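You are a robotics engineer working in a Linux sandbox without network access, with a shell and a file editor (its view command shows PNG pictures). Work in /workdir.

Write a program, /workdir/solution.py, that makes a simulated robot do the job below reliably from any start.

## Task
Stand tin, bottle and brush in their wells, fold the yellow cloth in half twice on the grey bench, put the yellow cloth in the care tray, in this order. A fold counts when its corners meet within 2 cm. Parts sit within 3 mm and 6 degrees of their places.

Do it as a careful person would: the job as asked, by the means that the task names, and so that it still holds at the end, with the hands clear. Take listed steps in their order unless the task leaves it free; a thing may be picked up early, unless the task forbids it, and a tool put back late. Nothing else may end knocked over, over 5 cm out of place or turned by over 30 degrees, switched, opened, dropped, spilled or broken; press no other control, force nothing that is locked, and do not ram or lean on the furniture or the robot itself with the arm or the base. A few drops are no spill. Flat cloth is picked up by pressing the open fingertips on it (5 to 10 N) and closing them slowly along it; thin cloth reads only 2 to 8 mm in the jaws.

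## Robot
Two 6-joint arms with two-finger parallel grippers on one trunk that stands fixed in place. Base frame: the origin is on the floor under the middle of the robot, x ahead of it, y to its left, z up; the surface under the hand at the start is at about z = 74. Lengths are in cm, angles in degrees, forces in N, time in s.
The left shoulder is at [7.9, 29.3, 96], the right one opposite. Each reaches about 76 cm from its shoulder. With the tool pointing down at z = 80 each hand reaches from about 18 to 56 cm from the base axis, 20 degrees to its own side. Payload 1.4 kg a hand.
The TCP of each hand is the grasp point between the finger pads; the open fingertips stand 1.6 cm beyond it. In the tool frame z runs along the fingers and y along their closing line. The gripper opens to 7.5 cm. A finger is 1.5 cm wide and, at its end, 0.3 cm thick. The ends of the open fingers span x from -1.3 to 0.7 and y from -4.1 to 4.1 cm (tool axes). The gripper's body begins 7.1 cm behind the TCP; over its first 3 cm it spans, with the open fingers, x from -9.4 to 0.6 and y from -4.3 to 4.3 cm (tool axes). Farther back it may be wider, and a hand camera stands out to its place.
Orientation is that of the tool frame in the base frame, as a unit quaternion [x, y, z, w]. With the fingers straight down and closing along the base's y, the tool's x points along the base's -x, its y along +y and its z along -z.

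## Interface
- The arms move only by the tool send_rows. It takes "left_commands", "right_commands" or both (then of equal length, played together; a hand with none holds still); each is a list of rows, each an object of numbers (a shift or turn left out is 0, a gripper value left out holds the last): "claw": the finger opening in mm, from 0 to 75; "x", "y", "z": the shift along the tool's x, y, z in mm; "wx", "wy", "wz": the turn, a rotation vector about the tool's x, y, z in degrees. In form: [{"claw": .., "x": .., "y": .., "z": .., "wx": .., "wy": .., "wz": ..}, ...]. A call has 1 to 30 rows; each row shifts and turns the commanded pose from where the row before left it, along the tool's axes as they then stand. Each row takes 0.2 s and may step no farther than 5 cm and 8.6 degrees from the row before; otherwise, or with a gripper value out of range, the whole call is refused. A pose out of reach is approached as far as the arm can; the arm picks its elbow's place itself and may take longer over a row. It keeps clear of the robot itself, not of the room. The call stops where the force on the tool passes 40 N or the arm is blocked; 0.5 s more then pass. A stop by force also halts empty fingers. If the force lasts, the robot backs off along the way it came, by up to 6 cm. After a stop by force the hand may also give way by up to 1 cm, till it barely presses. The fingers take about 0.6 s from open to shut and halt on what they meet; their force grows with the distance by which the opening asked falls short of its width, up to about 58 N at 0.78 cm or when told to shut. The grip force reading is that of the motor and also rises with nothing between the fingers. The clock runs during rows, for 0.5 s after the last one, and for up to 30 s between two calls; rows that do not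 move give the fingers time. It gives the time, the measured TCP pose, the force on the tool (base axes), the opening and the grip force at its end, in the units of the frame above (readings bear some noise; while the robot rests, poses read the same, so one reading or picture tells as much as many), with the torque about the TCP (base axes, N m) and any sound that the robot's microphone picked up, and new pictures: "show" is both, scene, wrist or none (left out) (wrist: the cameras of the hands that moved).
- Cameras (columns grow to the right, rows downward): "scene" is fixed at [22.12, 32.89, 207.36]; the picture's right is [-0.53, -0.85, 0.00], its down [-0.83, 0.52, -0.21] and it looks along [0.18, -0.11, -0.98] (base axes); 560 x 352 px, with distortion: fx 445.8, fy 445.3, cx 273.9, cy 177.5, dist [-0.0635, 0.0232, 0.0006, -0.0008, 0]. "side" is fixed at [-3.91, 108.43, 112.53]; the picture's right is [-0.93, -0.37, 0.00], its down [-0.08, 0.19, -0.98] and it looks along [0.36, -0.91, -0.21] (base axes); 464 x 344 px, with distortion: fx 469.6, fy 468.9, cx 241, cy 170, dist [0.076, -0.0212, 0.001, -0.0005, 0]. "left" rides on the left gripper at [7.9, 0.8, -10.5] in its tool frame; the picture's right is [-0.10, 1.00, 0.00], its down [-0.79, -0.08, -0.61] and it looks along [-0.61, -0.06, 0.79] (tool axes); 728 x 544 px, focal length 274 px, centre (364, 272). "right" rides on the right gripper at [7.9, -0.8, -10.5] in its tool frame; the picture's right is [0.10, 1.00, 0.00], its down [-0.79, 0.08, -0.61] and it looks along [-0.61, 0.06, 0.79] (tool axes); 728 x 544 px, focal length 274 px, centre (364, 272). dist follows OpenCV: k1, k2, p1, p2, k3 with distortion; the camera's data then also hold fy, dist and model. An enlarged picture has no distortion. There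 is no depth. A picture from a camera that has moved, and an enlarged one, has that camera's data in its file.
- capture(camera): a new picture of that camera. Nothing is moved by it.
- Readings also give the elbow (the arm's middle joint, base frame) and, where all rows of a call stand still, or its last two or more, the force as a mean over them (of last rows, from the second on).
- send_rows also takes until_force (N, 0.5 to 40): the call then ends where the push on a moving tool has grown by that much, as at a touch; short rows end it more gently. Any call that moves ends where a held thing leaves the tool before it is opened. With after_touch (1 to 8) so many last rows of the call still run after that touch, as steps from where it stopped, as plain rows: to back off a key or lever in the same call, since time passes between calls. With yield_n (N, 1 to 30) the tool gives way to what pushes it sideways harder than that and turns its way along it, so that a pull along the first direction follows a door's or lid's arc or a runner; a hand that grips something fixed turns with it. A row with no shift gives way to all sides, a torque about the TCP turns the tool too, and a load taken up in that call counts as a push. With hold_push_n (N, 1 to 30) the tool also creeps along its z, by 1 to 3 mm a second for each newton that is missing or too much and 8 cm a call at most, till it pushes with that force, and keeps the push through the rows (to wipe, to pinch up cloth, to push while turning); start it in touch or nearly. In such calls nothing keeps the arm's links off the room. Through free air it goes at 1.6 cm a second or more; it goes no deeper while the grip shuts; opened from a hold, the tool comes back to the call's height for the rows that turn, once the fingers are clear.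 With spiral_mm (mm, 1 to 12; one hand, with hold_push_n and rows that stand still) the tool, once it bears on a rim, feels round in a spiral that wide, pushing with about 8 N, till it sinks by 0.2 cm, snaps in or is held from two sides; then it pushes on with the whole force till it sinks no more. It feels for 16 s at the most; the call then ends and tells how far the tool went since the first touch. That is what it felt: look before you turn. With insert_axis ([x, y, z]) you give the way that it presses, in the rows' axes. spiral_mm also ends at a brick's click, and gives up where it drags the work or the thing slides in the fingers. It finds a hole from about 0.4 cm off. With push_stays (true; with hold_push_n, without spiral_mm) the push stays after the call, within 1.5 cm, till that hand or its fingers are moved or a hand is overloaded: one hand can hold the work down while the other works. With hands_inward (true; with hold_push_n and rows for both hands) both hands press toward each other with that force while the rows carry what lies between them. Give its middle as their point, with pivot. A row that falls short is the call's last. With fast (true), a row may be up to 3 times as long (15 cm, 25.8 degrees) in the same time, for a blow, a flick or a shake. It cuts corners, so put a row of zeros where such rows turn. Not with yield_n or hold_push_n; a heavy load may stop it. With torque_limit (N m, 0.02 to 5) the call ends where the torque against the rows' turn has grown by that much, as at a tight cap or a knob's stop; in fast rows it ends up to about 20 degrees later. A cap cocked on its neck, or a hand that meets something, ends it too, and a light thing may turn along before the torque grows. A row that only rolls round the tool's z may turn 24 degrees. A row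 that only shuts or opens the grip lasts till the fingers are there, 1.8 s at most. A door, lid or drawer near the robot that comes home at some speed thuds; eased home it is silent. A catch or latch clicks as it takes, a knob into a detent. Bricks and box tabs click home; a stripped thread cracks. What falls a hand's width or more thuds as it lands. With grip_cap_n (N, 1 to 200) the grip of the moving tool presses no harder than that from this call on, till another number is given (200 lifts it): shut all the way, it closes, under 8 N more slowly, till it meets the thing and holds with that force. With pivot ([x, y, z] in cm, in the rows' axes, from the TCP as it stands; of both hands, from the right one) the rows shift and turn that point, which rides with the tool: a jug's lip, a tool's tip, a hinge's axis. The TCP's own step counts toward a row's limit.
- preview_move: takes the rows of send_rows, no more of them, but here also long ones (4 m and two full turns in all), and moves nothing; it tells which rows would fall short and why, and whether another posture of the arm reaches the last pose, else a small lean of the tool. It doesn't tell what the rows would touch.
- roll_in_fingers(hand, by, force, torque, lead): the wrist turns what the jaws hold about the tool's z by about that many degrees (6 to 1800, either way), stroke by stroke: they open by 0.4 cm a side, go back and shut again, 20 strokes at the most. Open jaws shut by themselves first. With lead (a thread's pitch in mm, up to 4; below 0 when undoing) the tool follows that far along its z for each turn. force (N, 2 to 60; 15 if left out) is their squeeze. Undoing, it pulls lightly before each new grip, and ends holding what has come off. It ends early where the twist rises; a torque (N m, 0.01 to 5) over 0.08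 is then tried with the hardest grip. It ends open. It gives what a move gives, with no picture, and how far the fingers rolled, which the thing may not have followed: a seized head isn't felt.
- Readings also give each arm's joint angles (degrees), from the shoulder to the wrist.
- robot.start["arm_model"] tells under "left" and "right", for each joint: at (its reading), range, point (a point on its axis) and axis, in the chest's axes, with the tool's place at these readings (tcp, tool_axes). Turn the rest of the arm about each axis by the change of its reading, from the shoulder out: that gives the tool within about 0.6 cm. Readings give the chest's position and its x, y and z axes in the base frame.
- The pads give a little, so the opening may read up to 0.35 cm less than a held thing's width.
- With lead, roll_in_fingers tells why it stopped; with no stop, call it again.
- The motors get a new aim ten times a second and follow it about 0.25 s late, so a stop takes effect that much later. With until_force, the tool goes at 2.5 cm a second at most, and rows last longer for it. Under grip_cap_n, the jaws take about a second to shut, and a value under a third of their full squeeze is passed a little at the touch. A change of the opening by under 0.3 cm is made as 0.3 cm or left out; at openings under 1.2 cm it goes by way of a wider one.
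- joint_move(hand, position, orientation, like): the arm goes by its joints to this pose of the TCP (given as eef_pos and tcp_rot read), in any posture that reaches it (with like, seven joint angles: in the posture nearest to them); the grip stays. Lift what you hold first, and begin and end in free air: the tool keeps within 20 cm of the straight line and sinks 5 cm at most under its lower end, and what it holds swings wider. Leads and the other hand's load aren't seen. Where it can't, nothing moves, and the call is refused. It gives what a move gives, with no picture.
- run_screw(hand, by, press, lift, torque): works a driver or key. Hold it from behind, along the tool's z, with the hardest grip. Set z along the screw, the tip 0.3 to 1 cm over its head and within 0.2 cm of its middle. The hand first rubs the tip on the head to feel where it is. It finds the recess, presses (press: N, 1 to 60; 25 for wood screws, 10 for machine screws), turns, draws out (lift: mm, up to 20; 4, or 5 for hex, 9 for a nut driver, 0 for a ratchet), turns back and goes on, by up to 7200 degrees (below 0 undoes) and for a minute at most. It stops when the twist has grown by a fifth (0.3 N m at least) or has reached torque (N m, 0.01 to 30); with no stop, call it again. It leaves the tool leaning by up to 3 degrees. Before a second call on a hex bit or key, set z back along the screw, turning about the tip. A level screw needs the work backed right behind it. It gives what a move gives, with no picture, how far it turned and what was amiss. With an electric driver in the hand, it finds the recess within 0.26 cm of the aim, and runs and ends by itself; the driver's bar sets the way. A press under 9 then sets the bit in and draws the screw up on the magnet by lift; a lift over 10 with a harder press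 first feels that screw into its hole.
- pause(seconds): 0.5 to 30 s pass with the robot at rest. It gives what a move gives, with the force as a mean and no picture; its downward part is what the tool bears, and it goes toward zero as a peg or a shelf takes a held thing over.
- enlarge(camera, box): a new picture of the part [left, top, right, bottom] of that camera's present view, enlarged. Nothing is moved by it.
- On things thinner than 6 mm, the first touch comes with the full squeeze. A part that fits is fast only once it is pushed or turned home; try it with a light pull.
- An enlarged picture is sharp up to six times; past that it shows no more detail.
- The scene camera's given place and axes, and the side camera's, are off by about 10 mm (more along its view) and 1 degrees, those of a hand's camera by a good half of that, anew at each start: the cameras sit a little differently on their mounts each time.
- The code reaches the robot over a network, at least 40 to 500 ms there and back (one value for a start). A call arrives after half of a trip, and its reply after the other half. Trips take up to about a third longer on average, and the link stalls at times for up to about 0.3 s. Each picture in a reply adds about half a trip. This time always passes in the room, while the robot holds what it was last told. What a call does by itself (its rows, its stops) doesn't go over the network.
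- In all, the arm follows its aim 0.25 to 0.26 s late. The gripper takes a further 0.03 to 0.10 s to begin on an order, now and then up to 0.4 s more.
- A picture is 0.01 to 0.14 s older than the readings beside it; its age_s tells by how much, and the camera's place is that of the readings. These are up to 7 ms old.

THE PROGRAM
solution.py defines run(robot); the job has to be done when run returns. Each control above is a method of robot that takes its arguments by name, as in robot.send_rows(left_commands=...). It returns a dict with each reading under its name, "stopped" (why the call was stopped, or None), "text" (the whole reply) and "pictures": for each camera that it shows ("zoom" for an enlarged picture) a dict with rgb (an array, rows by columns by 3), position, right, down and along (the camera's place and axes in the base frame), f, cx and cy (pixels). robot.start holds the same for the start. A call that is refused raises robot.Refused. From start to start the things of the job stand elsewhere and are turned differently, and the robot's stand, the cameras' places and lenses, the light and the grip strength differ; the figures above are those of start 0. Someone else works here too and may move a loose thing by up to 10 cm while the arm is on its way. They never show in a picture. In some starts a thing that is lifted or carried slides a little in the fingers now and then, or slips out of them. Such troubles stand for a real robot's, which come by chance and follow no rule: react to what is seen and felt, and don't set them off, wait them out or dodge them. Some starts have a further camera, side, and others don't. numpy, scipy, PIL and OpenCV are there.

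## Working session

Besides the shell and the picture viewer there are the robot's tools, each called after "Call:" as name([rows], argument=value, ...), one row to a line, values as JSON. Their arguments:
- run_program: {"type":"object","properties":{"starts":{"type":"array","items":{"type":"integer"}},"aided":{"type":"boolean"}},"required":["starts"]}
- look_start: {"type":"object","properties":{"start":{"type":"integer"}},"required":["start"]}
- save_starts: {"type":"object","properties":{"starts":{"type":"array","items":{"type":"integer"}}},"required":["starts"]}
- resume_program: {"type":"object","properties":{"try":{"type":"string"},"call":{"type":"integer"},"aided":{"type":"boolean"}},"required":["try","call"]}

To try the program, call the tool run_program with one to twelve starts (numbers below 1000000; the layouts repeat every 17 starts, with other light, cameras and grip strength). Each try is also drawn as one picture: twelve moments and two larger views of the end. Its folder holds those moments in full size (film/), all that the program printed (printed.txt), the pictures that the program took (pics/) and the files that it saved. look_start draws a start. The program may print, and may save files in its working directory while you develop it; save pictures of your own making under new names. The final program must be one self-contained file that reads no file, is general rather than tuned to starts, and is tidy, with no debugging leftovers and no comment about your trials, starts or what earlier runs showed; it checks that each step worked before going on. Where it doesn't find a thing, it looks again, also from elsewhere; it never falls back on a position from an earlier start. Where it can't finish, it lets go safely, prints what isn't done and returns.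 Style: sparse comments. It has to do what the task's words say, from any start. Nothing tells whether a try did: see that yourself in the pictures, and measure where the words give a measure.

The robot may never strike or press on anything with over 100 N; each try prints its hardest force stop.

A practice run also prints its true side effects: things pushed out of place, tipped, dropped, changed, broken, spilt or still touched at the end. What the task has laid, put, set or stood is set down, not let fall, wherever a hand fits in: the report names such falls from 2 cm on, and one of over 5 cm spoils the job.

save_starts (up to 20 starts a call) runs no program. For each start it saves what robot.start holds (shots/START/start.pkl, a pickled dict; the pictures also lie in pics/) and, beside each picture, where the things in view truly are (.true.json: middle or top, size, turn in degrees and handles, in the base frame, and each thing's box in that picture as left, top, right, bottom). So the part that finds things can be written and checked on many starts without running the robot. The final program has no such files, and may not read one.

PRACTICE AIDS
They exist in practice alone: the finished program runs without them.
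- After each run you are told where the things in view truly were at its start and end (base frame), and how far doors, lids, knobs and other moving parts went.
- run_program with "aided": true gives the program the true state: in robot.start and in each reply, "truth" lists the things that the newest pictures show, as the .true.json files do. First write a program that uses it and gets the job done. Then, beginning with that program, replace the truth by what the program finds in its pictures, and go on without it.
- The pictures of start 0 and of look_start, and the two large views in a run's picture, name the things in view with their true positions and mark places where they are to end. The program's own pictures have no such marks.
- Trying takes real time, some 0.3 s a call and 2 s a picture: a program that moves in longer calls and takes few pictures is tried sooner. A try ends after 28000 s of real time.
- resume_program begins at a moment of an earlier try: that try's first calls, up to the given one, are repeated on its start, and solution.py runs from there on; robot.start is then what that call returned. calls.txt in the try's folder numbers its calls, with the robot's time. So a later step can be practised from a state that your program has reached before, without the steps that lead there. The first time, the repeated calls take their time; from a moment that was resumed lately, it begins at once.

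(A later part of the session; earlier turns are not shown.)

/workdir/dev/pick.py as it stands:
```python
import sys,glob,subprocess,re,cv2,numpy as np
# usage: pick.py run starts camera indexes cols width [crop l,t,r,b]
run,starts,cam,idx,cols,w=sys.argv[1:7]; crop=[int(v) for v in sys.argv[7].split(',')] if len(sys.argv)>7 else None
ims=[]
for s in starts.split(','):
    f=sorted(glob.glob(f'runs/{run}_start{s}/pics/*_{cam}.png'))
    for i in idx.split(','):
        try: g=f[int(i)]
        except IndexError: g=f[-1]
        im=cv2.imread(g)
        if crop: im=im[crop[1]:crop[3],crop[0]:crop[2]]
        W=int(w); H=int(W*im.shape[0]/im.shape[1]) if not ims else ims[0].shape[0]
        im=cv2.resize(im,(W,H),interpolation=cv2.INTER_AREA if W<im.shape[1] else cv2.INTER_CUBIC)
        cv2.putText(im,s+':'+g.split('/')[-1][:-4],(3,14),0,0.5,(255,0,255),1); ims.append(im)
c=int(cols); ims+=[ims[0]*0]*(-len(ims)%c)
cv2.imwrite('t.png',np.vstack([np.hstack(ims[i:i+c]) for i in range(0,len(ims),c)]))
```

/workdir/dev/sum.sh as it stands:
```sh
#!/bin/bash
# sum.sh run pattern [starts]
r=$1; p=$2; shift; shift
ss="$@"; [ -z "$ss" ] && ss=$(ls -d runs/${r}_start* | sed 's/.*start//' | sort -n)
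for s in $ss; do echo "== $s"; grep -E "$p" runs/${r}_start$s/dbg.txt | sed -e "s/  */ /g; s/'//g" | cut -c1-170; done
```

```bash
cd /workdir; dev/sum.sh 043 '^(V|LAY_|LANDED|UNFIN|TAKE_E|HUNG|PULLED)' 0 3 6 9 1 4 7 10 8 11| sed -e 's/[][(),{}:]//g' | tr -d "'" | cut -c1-200; python3 dev/pick.py 043 3,6,9 zoom -6,-5,-4,-3,-2,-1 6 320
```

```text
== 0
V loop 3.5
LAY_IN_TWO True 0.5 0.1 0.4 0.8 0.9 0.4
TAKE_EDGE True 0.31 from tip -2.0 -2.9 1.8 -1.1 -2.2 0.9
HUNG 4.0 -2.4 0.8
LANDED -1.8 0.2 free 0.9 0.2 -0.3 dir -90
LAY_IN_FOUR hT -0.3 -0.4 0.7 hB -0.1 1.1 0.3 fT 1.0 0.1 -0.1 max 1.6 dir -84
TAKE_EDGE True 0.34 hT 0.4 -0.3 0.8 hB 0.3 1.2 0.4 fT 0.9 0.2 -0.1 max 1.6
LAY_IN_TRAY hT -0.0 0.4 0.2 hB 0.3 1.8 0.1 fT 0.5 0.2 -0.3 max 1.8 at -8.7 12.9 1.0
== 3
V loop 5
LAY_IN_TWO True 0.3 0.2 0.4 0.6 0.7 0.8
TAKE_EDGE True 0.31 from tip -1.3 -3.3 -1.2 -1.6 -3.0 -1.8
HUNG -0.4 -1.0 1.2
LANDED 4.8 -1.0 free 0.8 -1.2 0.1 dir -90
LAY_IN_FOUR hT 0.2 -1.5 -0.1 hB 0.2 0.2 0.2 fT 0.9 -1.1 0.0 max 1.7 dir -97
TAKE_EDGE True 0.34 hT 1.2 -1.3 0.0 hB 0.6 0.4 0.2 fT 1.3 -0.8 -0.1 max 1.8
LAY_IN_TRAY hT 0.7 -1.1 0.1 hB 0.7 0.3 0.1 fT 0.6 -0.9 -0.1 max 1.4 at -7.1 13.6 0.9
== 6
V loop 3.5
LAY_IN_TWO True -0.3 -0.2 0.6 0.8 0.7 0.7
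TAKE_EDGE True 0.34 from tip -1.4 -3.8 2.1 -1.5 -2.1 -0.4
HUNG 3.2 -1.6 0.8
LANDED -0.2 -0.4 free 1.0 -0.6 -0.2 dir -90
LAY_IN_FOUR hT 0.2 -1.2 2.0 hB 0.2 0.5 0.2 fT 1.0 -0.7 -0.1 max 2.5 dir -89
TAKE_EDGE True 0.31 hT 1.0 -1.5 0.5 hB 0.3 -0.0 0.1 fT 1.0 -0.6 -0.2 max 1.9
LAY_IN_TRAY hT 1.0 -1.4 0.5 hB 0.5 0.1 0.1 fT 0.6 -0.6 -0.1 max 1.8 at -8.4 12.4 1.0
== 9
V loop 5
LAY_IN_TWO True 0.2 0.1 0.1 0.4 1.0 0.7
TAKE_EDGE True 0.29 from tip -2.9 -2.2 1.9 -2.8 -1.2 -1.0
HUNG 1.0 0.5 0.6
LANDED 0.1 -1.2 free 0.6 -0.4 -0.2 dir -90
LAY_IN_FOUR hT -0.6 0.3 0.3 hB -0.4 2.0 -0.1 fT 0.6 -0.5 -0.2 max 2.7 dir -89
TAKE_EDGE True 0.93 hT 0.3 -0.2 0.2 hB 0.1 1.5 0.1 fT 0.6 -0.5 -0.2 max 2.1
LAY_IN_TRAY hT 0.6 -0.4 -0.2 hB 0.1 1.4 0.1 fT 0.3 -0.3 -0.2 max 1.9 at -7.9 13.8 0.8
== 1
V top 3.5
LAY_IN_TWO True 0.3 0.1 0.3 0.5 0.9 0.8
TAKE_EDGE top 0.36 -2.5 -3.1 0.8 -0.5 -3.5 -0.9
HUNG 2.9 -3.1 0.7
LANDED -0.0 -4.5 free 1.4 -0.7 -0.1 dir -90
LAY_IN_FOUR hT 2.4 -0.1 0.9 hB 5.7 0.3 0.2 fT 1.4 -0.8 -0.1 max 5.7 dir -90
TAKE_EDGE True 0.47 hT 2.3 0.4 1.6 hB 6.0 1.6 0.1 fT 1.6 -0.5 -0.2 max 6.2
LAY_IN_TRAY hT 1.9 0.6 1.6 hB 6.4 1.4 0.2 fT 1.1 -0.7 -0.1 max 6.6 at -8.8 12.0 1.3
== 4
V top 5
LAY_IN_TWO True 0.0 -0.5 0.2 0.6 0.4 0.5
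TAKE_EDGE top 0.35 -3.7 -4.0 -0.1 -1.5 -4.8 -1.3
HUNG -0.6 -1.0 0.4
LANDED 2.0 -5.0 free 0.7 -0.9 0.0 dir -90
LAY_IN_FOUR hT 2.4 -1.2 -0.2 hB 6.0 -1.0 0.1 fT 0.7 -1.0 -0.2 max 6.1 dir -90
TAKE_EDGE True 0.35 hT 2.3 -1.1 -0.1 hB 5.9 -0.9 0.1 fT 0.7 -1.0 -0.2 max 6.0
LAY_IN_TRAY hT 0.7 -1.6 -0.2 hB 5.7 -1.3 0.2 fT 0.1 -0.9 0.0 max 5.9 at -5.4 13.3 0.9
== 7
V top 3.5
LAY_IN_TWO True -0.0 0.1 0.4 0.7 0.7 0.7
TAKE_EDGE top 0.47 -2.6 -3.0 1.0 -0.7 -3.0 -0.6
HUNG 2.6 -1.0 0.5
LANDED -0.5 -5.0 free 0.8 -0.1 -0.1 dir -90
LAY_IN_FOUR hT 2.4 -0.3 0.2 hB 5.8 0.0 0.1 fT 0.9 -0.2 -0.1 max 5.8 dir -87
UNFINISHED the cloth was not seen lying as it should
== 10
V top 5
LAY_IN_TWO True -0.4 0.0 0.3 0.3 0.9 0.5
TAKE_EDGE top 0.32 -3.3 -3.8 0.9 -1.8 -4.3 -2.5
HUNG -0.4 -1.3 1.8
LANDED 1.2 -4.5 free 2.1 -1.8 0.6 dir -90
LAY_IN_FOUR hT 4.2 -0.9 0.3 hB 10.0 -1.1 0.2 fT 2.1 -1.9 0.4 max 10.1 dir -92
TAKE_EDGE True 0.3 hT 3.9 -0.5 0.3 hB 10.0 -1.0 0.2 fT 2.1 -1.9 0.4 max 10.1
LAY_IN_TRAY hT 2.9 -1.4 1.0 hB 10.5 -0.7 0.3 fT 1.9 -2.0 0.5 max 10.5 at -7.2 11.2 1.2
== 8
V sand 3.5
LAY_IN_TWO True -0.3 -0.0 0.3 0.7 0.5 0.7
TAKE_EDGE True 0.37 from tip -4.2 -3.4 0.1 -3.2 -2.2 -2.2
PULLED over 3.5 2.8 z -2.1 -2.4 seen 1.9 edge 0.9 dir -92 -1.5 0.7 0.3 0.7 0.5 0.7
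TAKE_END slant 45 lean 20 w 0.26 tool 1.8 1.1 -4.7 -0.1 0.3 -0.4
HUNG 0.6 0.2 0.1
LANDED -4.3 -3.1 free 0.9 -0.2 -0.2 dir -90
LAY_IN_FOUR hT -0.2 -0.8 -0.2 hB 1.6 1.9 0.1 fT 0.9 -0.6 -0.2 max 3.3 dir -86
TAKE_EDGE True 0.31 hT 0.6 -1.1 -0.2 hB 1.5 1.6 0.1 fT 0.9 -0.5 -0.2 max 2.9
LAY_IN_TRAY hT 1.1 -1.1 0.0 hB 1.8 1.3 0.1 fT 0.3 -0.3 -0.2 max 2.5 at -5.9 14.7 0.9
== 11
V sand 5
LAY_IN_TWO True -0.0 -0.1 0.2 0.5 0.7 0.7
TAKE_EDGE True 0.31 from tip -3.7 -4.1 0.3 -2.9 -2.7 -2.5
PULLED over 4.1 3.7 z -1.1 -1.1 seen 1.0 edge 1.6 dir -91 -1.0 0.4 0.0 0.4 0.6 0.7
TAKE_END slant 45 lean 20 w 0.29 tool 3.3 0.4 -4.0 1.2 0.0 -2.4
HUNG 4.5 -1.6 -0.2
LANDED -2.7 -2.4 free 0.1 6.2 0.0 dir -90
LAY_IN_FOUR hT 0.7 3.9 3.0 hB 0.1 1.2 0.3 fT 1.9 5.7 0.0 max 6.0 dir -88
TAKE_EDGE True 0.37 hT 0.9 2.6 3.0 hB 0.3 0.9 0.2 fT 0.5 5.9 0.0 max 5.9
LAY_IN_TRAY hT 1.5 3.2 2.8 hB 0.7 0.9 0.3 fT 1.0 5.6 0.0 max 5.7 at -3.9 13.1 1.5
```

View /workdir/t.png

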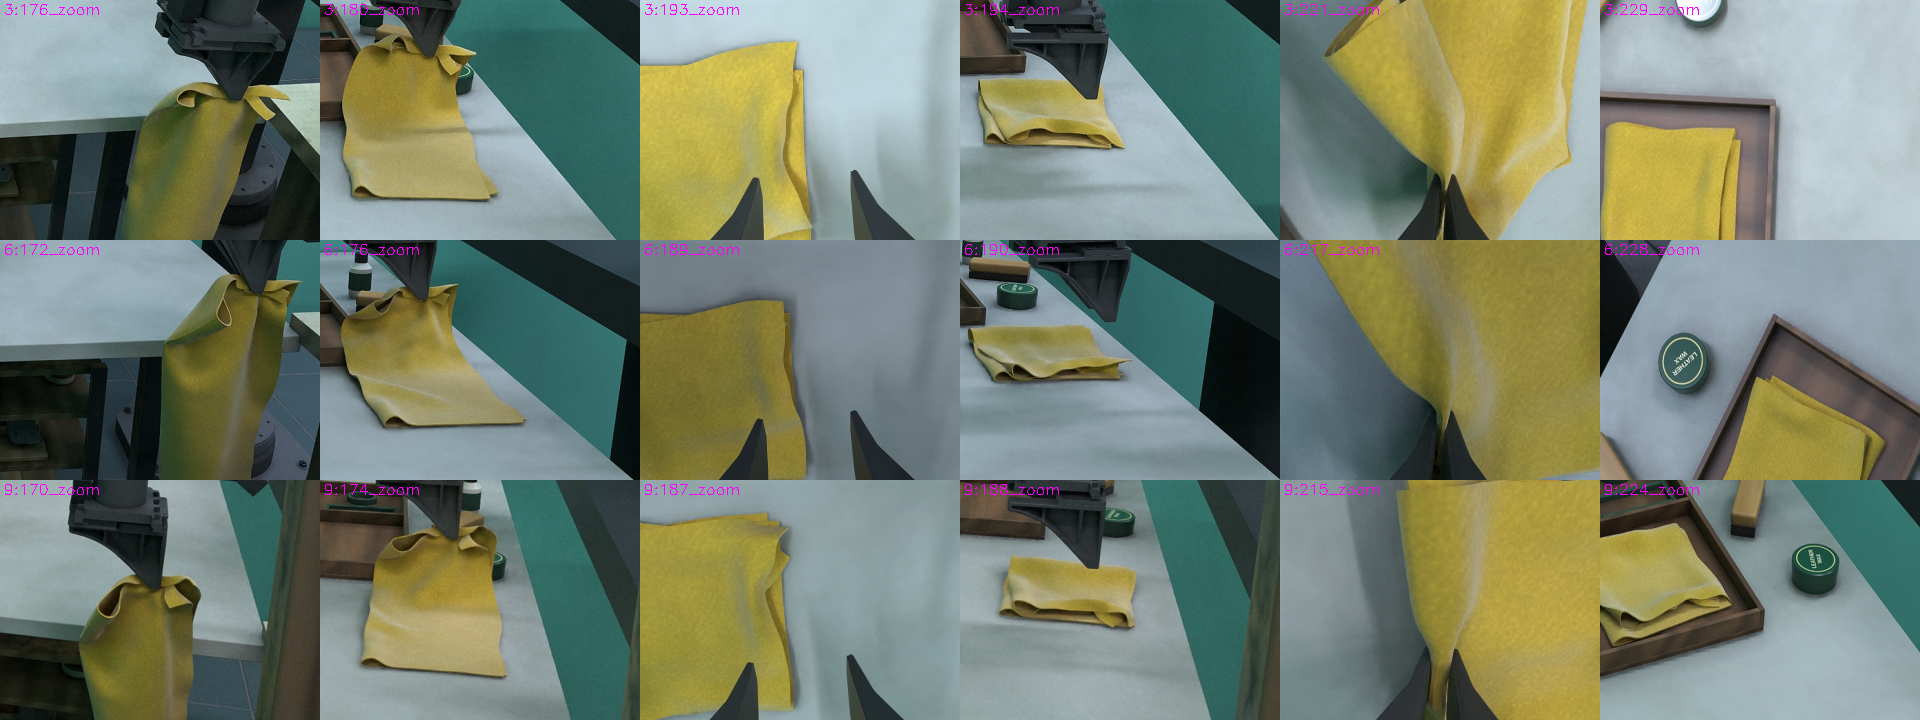

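```bash
cd /workdir; dev/sum.sh 043 '^(V|LAY_|LANDED|UNFIN|TAKE_E|HUNG|PULLED|FIND_E)' 2 5| sed -e 's/[][(),{}:]//g' | tr -d "'" | cut -c1-200; grep -h "left the tool" runs/04[0-3]_start*/dbg.txt | grep -v "w=[1-9]" | wc -l;  grep "left the tool" runs/04[0-3]_start*/dbg.txt | grep -E "w=0.0" | cut -c1-200 | head; grep -h FIND_EDGE runs/043_start*/dbg.txt | tr '\n' ' '; cat src/f_parts.py | grep -v '^\s*$'
```

```text
== 2
V sand 3.5
FIND_EDGE 1.4
LAY_IN_TWO True -0.2 -0.6 0.2 1.0 0.3 0.7
FIND_EDGE 0.7
TAKE_EDGE True 0.48 from tip -4.1 -5.9 0.3 -3.9 -4.1 -1.0
PULLED over 3.0 3.1 z 0.1 -0.9 seen -0.0 edge 0.6 dir -88 -1.4 -0.1 1.0 1.0 0.2 0.7
TAKE_END slant 45 lean 20 w 0.0 tool 3.4 3.4 -1.1 2.5 3.1 0.8
UNFINISHED no sandwich
== 5
V sand 5
FIND_EDGE 1.1
LAY_IN_TWO True 0.1 0.1 0.3 0.8 0.8 0.8
FIND_EDGE 1.3
TAKE_EDGE True 0.32 from tip -2.8 -1.5 0.5 -3.6 -3.4 -1.8
PULLED over 3.6 2.7 z -0.2 -0.8 seen 2.3 edge 1.3 dir -80 0.0 0.9 0.6 0.5 1.1 0.8
TAKE_END slant 45 lean 10 w 0.14 tool 2.2 1.9 -0.9 4.1 1.8 -0.4
HUNG 0.4 3.3 8.9
LANDED 17.0 7.0 free 8.1 -6.9 0.6 dir -90
LAY_IN_FOUR hT 0.8 -6.1 0.2 hB 7.6 -23.1 1.9 fT 4.8 -9.2 0.4 max 24.4 dir -64
UNFINISHED the cloth was not seen lying as it should
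0
FIND_EDGE [1.1] FIND_EDGE [1.0] FIND_EDGE [0.7] FIND_EDGE [1.2] FIND_EDGE [0.8] FIND_EDGE [1.4] FIND_EDGE [0.2] FIND_EDGE [1.3] FIND_EDGE [1.4] FIND_EDGE [0.7] FIND_EDGE [0.9] FIND_EDGE [1.4] FIND_EDGE [2.1] FIND_EDGE [0.8] FIND_EDGE [1.1] FIND_EDGE [1.3] FIND_EDGE [1.1] FIND_EDGE [1.2] FIND_EDGE [1.8] FIND_EDGE [0.7] FIND_EDGE [1.3] FIND_EDGE [0.7] FIND_EDGE [2.5] FIND_EDGE [0.8] # ---------------------------------------------------------------- seeing the parts
TO_LIGHT, TO_DARK, OFF_WOOD = (0.8, 0.0, 0.0), (-0.8, 0.0, 0.0), (-0.7, 0.0, 0.7)
def ring(radius, z, eye, side, contrast, count=36):
    """A level circle's edges: those that face the eye (side 1), the others (-1) or all (0)."""
    shape = circle(radius, count)
    rows = level_edges(shape, z, contrast)
    return rows[faces(shape, eye) == (side > 0)] if side else rows
def flanks(radius, low, high, eye):
    spread = np.degrees(np.arccos(radius / max(norm(eye[:2]), radius)))
    outward = np.repeat(np.c_[heading(bearing(eye) + np.array([-spread, spread])).T, [0, 0]], 4, axis=0)
    return edges(radius * outward + np.tile(np.linspace(low, high, 4), 2)[:, None] * UP, UP, outward, TO_LIGHT)
def tin_edges(eye):
    return np.concatenate([ring(2.13, 2.4, eye, 0, TO_LIGHT), ring(2.32, 2.4, eye, 0, TO_DARK),
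                           ring(2.715, 0.08, eye, 1, TO_LIGHT), ring(2.755, 2.31, eye, -1, TO_LIGHT),
                           flanks(2.73, 0.4, 2.0, eye)])
def bottle_edges(eye):
    return np.concatenate([ring(1.64, 1.35, eye, 1, TO_LIGHT), ring(1.64, 3.89, eye, 1, TO_DARK),
                           ring(0.92, 5.34, eye, 1, TO_LIGHT, 24), ring(0.92, 6.7, eye, -1, TO_LIGHT, 24),
                           flanks(1.64, 1.5, 3.5, eye), flanks(0.92, 5.7, 6.5, eye)])
def brush_edges(eye):
    core, normals = rectangle((4.07, 1.175), 0.25)
    ahead = ((eye[:2] - core) * normals).sum(1)
    out, up = 0.42 * unit(np.c_[np.full(len(core), eye[2] - 2), -ahead]).T
    wood = level_edges((core + out[:, None] * normals, normals), np.where(ahead > 0, 1.44, 2.28) + up, OFF_WOOD)
    feet, normals = rectangle((4.36, 1.44), 0.4)
    return np.r_[wood, level_edges((feet, normals), 0, TO_LIGHT)[((eye[:2] - feet) * normals).sum(1) > 0.3 * eye[2]]]
def is_dark(rgb):
    return (rgb.max(-1) < 0.6) & ~is_brown(rgb)
def is_wood(rgb):
    red, green, blue = np.moveaxis(rgb, -1, 0)
    return (red > 1.12 * green) & (blue < 0.88 * green) & (blue > 0.48 * green) & (green > 0.4)
class Part:
    """A thing that goes in a well. Its frame lies in the middle of its underside, with x along it."""
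    def __init__(self, name, size, grip, well, rim, edges_from, has_colour):
        self.name, (self.length, self.width, self.height), self.grip = name, size, grip
        self.seat, self.depth = flat(*well, 0, TRAY_FLOOR), rim - TRAY_FLOOR
        self.edges_from, self.has_colour = edges_from, has_colour
        self.round = self.length == self.width
        self.pose = self.home = None
    def hull(self):
        outline = (circle(self.width / 2, 16) if self.round else rectangle((self.length / 2, self.width / 2), 0.8))[0]
        return np.concatenate([np.c_[outline, np.full(len(outline), z)] for z in (0, self.height)])
    def merit(self, view, pose):
        points, _, outward, contrast = np.split(self.edges_from(apply(inverse(pose), view.pose[:3, 3])), 4, axis=1)
        inner, outer = (view.pixels(points + side * outward, pose) for side in (-0.3, 0.3))
        step = ((view.colours(outer) - view.colours(inner)) * contrast).sum(1)
        return np.mean(np.clip(step, -0.05, 0.2) * view.shows(inner) * view.shows(outer))
    def fit(self, view, guesses, doubt, share=0.6):
        """The best of the fits from these guesses, or None."""
        scale = np.clip(view.focal / norm(guesses[0][:3, 3] - view.pose[:3, 3]) / 18, 0.5, 1.0)
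        reaches, middle = [int(scale * reach + 1) for reach in (8, 5, 3, 2, 2)], self.height / 2 * UP
        best = max((Fit(view, guess, self.edges_from, doubt, reaches, middle) for guess in guesses), key=lambda fit: fit.hits)
        return best.pose if best.share > share and best.hits > 22 else None
    def search(self, view, middle, radius, tray, on_tray=False):
        """The pose of the part, standing near a place on the bench or on the tray, or None."""
        level = BENCH + on_tray * TRAY_FLOOR
        plan = Plan(view, middle[:2] - radius, middle[:2] + radius, level + self.height, 0.5)
        size = int(1.3 * self.width) | 1
        crowd = cv2.blur((self.has_colour(plan.rgb) & plan.seen).astype(np.float32), (size, size)) > 0.35
        pale = cv2.blur(((plan.rgb.min(-1) > 0.5) & plan.seen).astype(np.float32), (21, 21)) > 0.25
        beyond = beyond_tray(tray, plan.places)
        places = plan.places[crowd & (beyond < -1 if on_tray else pale & (beyond > 1))]
        yaws = [0] if self.round else range(0, 180, 30)
        if len(places) == 0:
            return None
        poses = [flat(*place, yaw, level) for place in places[::1 + len(places) * len(yaws) // 3000] for yaw in yaws]
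        merits, guesses = np.array([self.merit(view, pose) for pose in poses]), []
        for index in np.argsort(-merits)[:4]:
            nearby = [poses[index] @ flat(x, y, yaw, 0) for x, y in np.mgrid[-0.6:0.7:0.3, -0.6:0.7:0.3].reshape(2, -1).T
                      for yaw in ([0] if self.round else (-12, -6, 0, 6, 12))]
            guesses.append(max(nearby, key=lambda pose: self.merit(view, pose)))
        pose = self.fit(view, guesses, [1, 1, 8, 0.6, 0.6, 0.15])
        if pose is None:
            tilts = [about(self.height * UP, np.r_[12 * heading(way), 0, 0, 0, 0.4]) for way in range(0, 360, 90)]
            pose = self.fit(view, [guess @ tilt for guess in guesses[:2] for tilt in tilts], [12, 12, 8, 1, 1, 0.6], 0.7)
        return pose
    def seen_near(self, view, guess):
        """The pose of the part where it is within a centimetre of the guess, or None."""
        tilt = 0.5 if abs(guess[2, 3] - BENCH) < 0.3 else 5.0
        steps = [(0, 0, 0), (0.5, 0, 0), (-0.5, 0, 0), (0, 0.5, 0), (0, -0.5, 0), (0, 0, 0.5), (0, 0, -0.5)]
        return self.fit(view, [shifted(guess, step) for step in steps], [tilt, tilt, 3, 0.4, 0.4, 0.3], 0.5)
    def seen_held(self, view, tool, held):
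        """The part's pose in the tool's frame after it may have slid in the fingers, or None."""
        tilt = 5.0 if self.round else 0.6
        guesses = [shifted(tool @ held, along * tool[:3, 0] - down * UP)
                   for down in (0, 0.5, -0.5, 1.0, 1.5, 2.0) for along in (0, 0.5, -0.5)]
        pose = self.fit(view, guesses, [tilt, tilt, 3, 0.4, 0.4, 0.3], 0.5)
        return None if pose is None else inverse(tool) @ pose
def make_parts():
    return [Part("tin", (5.6, 5.6, 2.4), 1.15, TIN_WELL, 1.33, tin_edges, is_dark),
            Part("bottle", (3.2, 3.2, 6.8), 2.6, BOTTLE_WELL, 1.5, bottle_edges, is_dark),
            Part("brush", (9.0, 3.2, 2.8), 1.3, BRUSH_WELL, 1.3, brush_edges, is_wood)]
```

```bash
cd /workdir; cat src/g_handling.py | grep -v '^\s*$'; cat dev/p2.py | cut -c1-220
```

```text
# ---------------------------------------------------------------- standing the parts in their wells
SAFE_HEIGHT, CARRY_HEIGHT, HOVER, SPARE_OPENING = 10.0, 4.2, 0.5, 1.9
LOOKOUTS = [(-20, 0), (-20, 16), (-18, -15), (-6, -8), (-6, 10), (-26, 6), (4, -18)]
def spot(rig, view, part, middle, radius):
    for on_tray in (False, True):
        pose = part.search(view, middle, radius, rig.tray, on_tray)
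        if pose is not None:
            return pose
    return None
def find_part(rig, part, parts):
    arm = rig.right
    for x, y in LOOKOUTS:
        place = rig.tray[:3, 3] + [x, y, 20]
        place[0] = max(place[0], 29)
        rig.jump(arm, within_reach(arm, place, arm.toward(place) / 2, 5))
        view = rig.look(arm)
        for other in parts:
            if other.pose is None:
                other.pose = spot(rig, view, other, place, 30)
        if part.pose is not None:
            return
    raise Unfinished("the %s was not found standing" % part.name)
def pose_at_well(rig, part):
    """The yaw and the least lean with which the hand reaches the part's well."""
    well = rig.tray @ part.seat
    yaw = rig.right.toward(well[:3, 3])
    if not part.round:
        yaw += wrap(bearing(well[:3, 0]) - yaw, 180)
    for lean in range(5, 41, 5):
        poses = [tip_pose(well[:3, 3] + (part.grip + height) * UP, pointing(yaw, lean)) for height in (-0.5, 5)]
        if all(map(rig.right.reaches, poses)):
            return yaw, lean
    raise Unfinished("the %s's well is out of reach" % part.name)
def room_for_hand(rig, pose, part, parts):
    """The least distance from the open fingers and the camera to the bench, the tray and the other parts."""
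    half = (part.width + SPARE_OPENING) / 2
    hand = apply(pose, [[x, side * (half + 0.4), z] for x, z in ((0.7, 1.6), (-0.8, 1.6), (-2, 0)) for side in (-1, 1)]
                 + [[x, y, -9.5] for x in (7, 10) for y in (-3, 0, 2)])
    height, beyond = hand[:, 2] - BENCH, beyond_tray(rig.tray, hand)
    room = [np.maximum(np.abs(beyond + 0.3) - 0.3, height - TRAY_TOP).min(), (height + 0.6 * (beyond > 0)).min()]
    for other in parts:
        if other is not part and other.pose is not None:
            local = apply(inverse(other.pose), hand)
            local[:, 0] = np.maximum(np.abs(local[:, 0]) - (other.length - other.width) / 2, 0)
            room.append(np.maximum(np.hypot(*local[:, :2].T) - other.width / 2, local[:, 2] - other.height).min())
    return min(room)
def grip_pose(rig, part, parts):
    """The grip that leaves most room, is square to the part and suits its well best."""
    arm, middle = rig.right, apply(part.pose, part.grip * UP)
    lean, natural = pose_at_well(rig, part)[1], arm.toward(middle)
    yaws = natural + np.arange(-90, 91, 10) if part.round else bearing(part.pose[:3, 0]) + np.array([0, 180])
    tilt = np.degrees(np.cross(UP, part.pose[:3, 2]))
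    options = []
    for yaw in yaws:
        for extra in (0, 5, 10, 20, -10, -20, -30):
            pose = tip_pose(middle, turn(tilt) @ pointing(yaw, lean + extra))
            if arm.reaches(pose) and arm.reaches(shifted(pose, 5 * UP), 0.3):
                cost = abs(wrap(yaw - natural)) / 100 + (extra / 10 if extra >= 0 else 1 - extra / 30) + 2 * abs(pose[2, 1])
                options.append((cost - 4 * min(room_for_hand(rig, pose, part, parts), 1.2), pose))
    if not options:
        raise Unfinished("the %s is out of reach" % part.name)
    return min(options, key=lambda option: option[0])[1]
def raised(arm, pose, height):
    """The pose with the fingertips at this height, leaning outward as far as the arm needs."""
    return carried(arm, pose[:3, :3], on_bench(tip_of(pose), height))
def go_above(rig, arm, pose):
    """Brings an empty hand above a pose, by a way that passes over everything on the bench."""
    if tip_of(arm.pose)[2] < BENCH + SAFE_HEIGHT - 1:
        rig.move({arm: [raised(arm, arm.pose, SAFE_HEIGHT)]}, step=2.0)
    change = change_of(arm.pose[:3, 3], pose @ inverse(arm.pose))
    if norm(change[:3]) > 40 or norm(change[3:]) > 22 or not arm.sure:
        rig.jump(arm, raised(arm, pose, SAFE_HEIGHT + 5))
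    rig.move({arm: [raised(arm, pose, SAFE_HEIGHT)]})
def pick_up(rig, part, parts):
    """Grips the part where it stands. Returns its pose in the tool's frame, or None if it must be tried anew."""
    arm, grip = rig.right, grip_pose(rig, part, parts)
    go_above(rig, arm, grip)
    for height in (part.height - part.grip + 1.3, 0):
        rig.move({arm: [shifted(grip, height * UP)]}, step=1.5, opening=part.width + SPARE_OPENING)
        rig.settle([arm])
        view, before = rig.look(arm), part.pose
        part.pose = part.seen_near(view, before)
        if part.pose is None:
            part.pose = spot(rig, view, part, before[:3, 3], 15)
        if part.pose is None or norm(part.pose[:3, 3] - before[:3, 3]) > 1.5:
            return None
        spin = 0 if part.round else wrap(bearing(part.pose[:3, 0]) - bearing(before[:3, 0]), 180)
        grip = tip_pose(apply(part.pose, part.grip * UP), turn([0, 0, spin]) @ grip[:3, :3])
    if norm(tip_of(arm.pose) - tip_of(grip)) > 0.3:
        rig.move({arm: [grip]})
        rig.settle([arm])
    rig.grip([arm], [0] * 7, grip_cap_n=40)
    if not holds(arm, part):
        return None
    held = inverse(arm.pose) @ part.pose
    seen = part.seen_held(rig.look(arm), arm.pose, held)
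    return shifted(held, [0, -held[1, 3], 0]) if seen is None else seen
def holds(arm, part):
    return abs(arm.opening - part.width + 0.1) < 0.5
def in_well(part, pose, tray):
    """The pose that a part would have in its well, turned no more than is needed."""
    well = tray @ part.seat
    yaw = bearing((inverse(well) @ pose)[:3, 0])
    return well @ flat(0, 0, yaw if part.round else 180 * round(yaw / 180), 0)
def is_seated(part, pose, tray):
    outline = part.hull()[:len(part.hull()) // 2]
    off = apply(inverse(in_well(part, pose, tray)) @ pose, outline) - outline
    return off[:, 2].max() < 0.6 * part.depth and off[:, 2].mean() < 0.3 and np.hypot(*off[:, :2].T).max() < 0.5
def tray_behind(rig, view, part, pose, parts):
    """The tray's pose from what the parts leave in sight of it, or None."""
    for other in parts:
        if other.pose is not None:
            view.hide(1.05 * other.hull(), pose if other is part else other.pose)
    return tray_in(rig, view)
def upright_at(rig, part, held, place, fixed):
    """The pose in which the hand can best stand the held part at a place, or None. A fixed brush keeps its line."""
    arm, options = rig.right, []
    for yaw in range(0, 360, 180 if fixed and not part.round else 10):
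        pose = place @ flat(0, 0, yaw, 0)
        hand = pose @ inverse(held)
        if apply(hand, [10, 0, -9.5])[2] > BENCH + 3 and all(arm.reaches(shifted(hand, z * UP), 0.5) for z in (-0.5, 4)):
            options.append((abs(wrap(bearing(hand[:3, 1]) - 90 - arm.toward(place[:3, 3]))), pose))
    return min(options, key=lambda option: option[0])[1] if options else None
def carry(rig, part, held, goals):
    """Lifts the held part and takes it low over these poses. Returns whether it is still held."""
    arm = rig.right
    if not arm.sure:
        rig.jump(arm, arm.pose)
    def lift_needed():
        return BENCH + CARRY_HEIGHT - apply(arm.pose @ held, part.hull())[:, 2].min()
    for attempt in range(3):
        if lift_needed() > 0.7 and holds(arm, part):
            rig.move({arm: [raised(arm, arm.pose, tip_of(arm.pose)[2] - BENCH + lift_needed())]}, step=1.5, rest=2)
    for pose in goals:
        if not holds(arm, part) or lift_needed() > 1.2:
            return False
        rig.move({arm: [shifted(pose, (BENCH + CARRY_HEIGHT - pose[2, 3]) * UP) @ inverse(held)]}, step=2.0, rest=2)
        rig.settle([arm], 0.4, 1.5, 2)
    return holds(arm, part)
def lower_into_well(rig, part, held, parts):
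    """Sets the held part down in its well. Returns its pose in the tool's frame, and whether the well was seen."""
    arm, tray = rig.right, rig.tray
    def measured():
        nonlocal held, tray
        view = rig.look(arm)
        seen = part.seen_held(view, arm.pose, held)
        held = held if seen is None else seen
        tray = tray_behind(rig, view, part, arm.pose @ held, parts)
        return tray is not None and holds(arm, part)
    def from_seat(height):
        return shifted(in_well(part, arm.pose @ held, tray), height * UP) @ inverse(held)
    for attempt in range(5):
        if not measured():
            return held, False
        miss = change_of((arm.pose @ held)[:3, 3], from_seat(part.depth + HOVER) @ inverse(arm.pose))
        if norm(miss[3:5]) > 2.5 and not carry(rig, part, held, [from_seat(0) @ held]):
            return held, False
        if attempt == 4 or attempt and norm(miss[3:5]) < 0.1 and norm(miss[:3]) < 2:
            break
        rig.move({arm: [from_seat(part.depth + HOVER + 0.3 * (attempt == 0))]}, step=1.0)
        rig.settle([arm], 0.08)
    rig.move({arm: [from_seat(-0.3)]}, step=0.4)
    if measured() and not is_seated(part, arm.pose @ held, tray):
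        rig.play({arm: [arm.aim] * 5}, hold_push_n=8, spiral_mm=5, insert_axis=(-UP @ arm.aim[:3, :3]).tolist())
        arm.restart(arm.read, sure=False)
    return held, True
def let_part_go(rig, part):
    arm = rig.right
    if not arm.sure:
        rig.jump(arm, arm.pose)
    rig.grip([arm], [part.width + 1.2] * 3)
    rig.move({arm: [raised(arm, arm.pose, tip_of(arm.pose)[2] - BENCH + part.height - part.grip + 3)]}, step=1.0)
def put_back(rig, part, held):
    """Stands the held part where it was first found. Returns its pose in the tool's frame."""
    arm, home = rig.right, upright_at(rig, part, held, part.home, False)
    if home is not None and carry(rig, part, held, [home]):
        seen = part.seen_held(rig.look(arm), arm.pose, held)
        held = held if seen is None else seen
        rig.move({arm: [shifted(home, -0.2 * UP) @ inverse(held)]}, step=0.8)
    elif holds(arm, part):
        rig.move({arm: [shifted(arm.pose, -CARRY_HEIGHT * UP)]}, step=0.5, until_force=6)
    return held
def try_to_seat(rig, part, parts):
    """Takes the part to its well once, and notes where it is afterwards."""
    arm, held = rig.right, pick_up(rig, part, parts)
    if held is None:
        rig.grip([arm], [part.width + SPARE_OPENING] * 2)
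        return
    goal, down = upright_at(rig, part, held, rig.tray @ part.seat, True), False
    if goal is not None:
        # The brush comes in lengthwise, past the bottle.
        direct = part.round or beyond_tray(rig.tray, part.pose[:3, 3]) < 0
        if carry(rig, part, held, [goal] if direct else [shifted(goal, -13 * rig.tray[:3, 0]), goal]):
            held, down = lower_into_well(rig, part, held, parts)
    lost_tray = goal is not None and holds(arm, part) and not down
    if holds(arm, part) and not down:
        held = put_back(rig, part, held)
    place = arm.pose @ held
    let_part_go(rig, part)
    view = rig.look(arm)
    part.pose = part.seen_near(view, in_well(part, place, rig.tray)) if down else None
    if part.pose is None:
        part.pose = spot(rig, view, part, place[:3, 3], 15)
    if lost_tray:
        go_above(rig, arm, arm.pose)
        find_tray_again(rig)
    elif down and part.pose is not None:
        tray = tray_behind(rig, view, part, part.pose, parts)
        part.pose = part.pose if tray is None else rig.tray @ inverse(tray) @ part.pose
def stand_in_well(rig, part, parts):
    for attempt in range(8):
        if part.pose is None:
            go_above(rig, rig.right, rig.right.pose)
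            find_part(rig, part, parts)
        if is_seated(part, part.pose, rig.tray):
            return
        if part.pose[2, 2] > 0.99 and beyond_tray(rig.tray, part.pose[:3, 3]) > part.length / 2 or part.home is None:
            part.home = flat(*part.pose[:2, 3], bearing(part.pose[:3, 0]))
        try_to_seat(rig, part, parts)
    if part.pose is None or not is_seated(part, part.pose, rig.tray):
        raise Unfinished("the %s could not be stood in its well" % part.name)
NAMES = dict(tin='green wax tin', bottle='leather cream bottle', brush='wooden polishing brush')
SHOTS = []; RIG = []
def true_part(rig, p):
    t = rig.robot.truth[NAMES[p.name]]; c = apply(TW(rig), t['centre'])
    return flat(c[0], c[1], t['yaw'] + 90 + bearing(TW(rig)[:3, 0]), c[2] - p.height / 2), t.get('tilt')
def true_tray(rig):
    t = rig.robot.truth['care tray']; return TW(rig) @ flat(*t['top'][:2], t['yaw'] + 90) @ flat(0, -7.2, 0, 0)
_look = Rig.look
def _look2(rig, arm):
    view = _look(rig, arm); T = TW(rig)
    SHOTS.append(dict(n=rig.robot.n, tag=arm.name, cam=view.pose, tool=arm.pose, read=arm.read, opening=arm.opening, tray=rig.tray, TW=T, truth=dict(rig.robot.truth)))
    _pk.dump(SHOTS, open('shots.pkl', 'wb')); return view
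Rig.look = _look2
def traced(name, show=lambda *a: ''):
    f = globals()[name]
    def g(*a, **k):
        r = f(*a, **k); LOG(name.upper(), show(r, *a)); return r
    globals()[name] = g
def _err(rig, p, pose):
    g, tilt = true_part(rig, p); return None if pose is None else (pose[:3, 3] - g[:3, 3]).round(2)
def _well(r, rig, view, p, pose, parts):
    g, tilt = true_part(rig, p); tr = (inverse(true_tray(rig) @ p.seat) @ g)[:3, 3]
    if r is None: return '%s MISSING tray true %s tilt %s' % (p.name, tr, tilt)
    m = inverse(r @ p.seat) @ pose; return '%s seen %s tilt %.1f true %s tilt %s err %s seated %s' % (p.name, m[:3, 3], np.degrees(np.arccos(m[2, 2])), tr, tilt, m[:3, 3] - tr, is_seated(p, pose, r))
traced('tray_behind', _well)
_sh = Part.seen_held
def _sh2(p, view, tool, held):
    r = _sh(p, view, tool, held)
    if r is None: LOG('HELD MISSING', p.name)
    elif norm((r - held)[:3, 3]) > 0.5: LOG('SLID', p.name, (r - held)[:3, 3])
    return r
Part.seen_held = _sh2
traced('put_back', lambda r, rig, p, *a: p.name)
traced('spot', lambda r, rig, v, p, *a: '%s %s' % (p.name, _err(rig, p, r)))
traced('pick_up', lambda r, rig, p, *a: '%s %s w %.2f' % (p.name, None if r is None else _err(rig, p, rig.right.pose @ r), rig.right.opening))
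traced('carry', lambda r, rig, p, *a: '%s %s' % (p.name, r))
traced('lower_into_well', lambda r, rig, p, *a: '%s %s' % (p.name, r[1]))
@guarded
def run(robot):
    rig = setup(robot, ''); survey(rig, rig.right); parts = make_parts()
    for p in parts: stand_in_well(rig, p, parts)
    LOG('DONE', [((inverse(true_tray(rig) @ p.seat) @ true_part(rig, p)[0])[:3, 3].round(1).tolist(), true_part(rig, p)[1]) for p in parts], (true_tray(rig) - rig.TW @ flat(*(np.array([t for t in robot.start['truth'] if 
```

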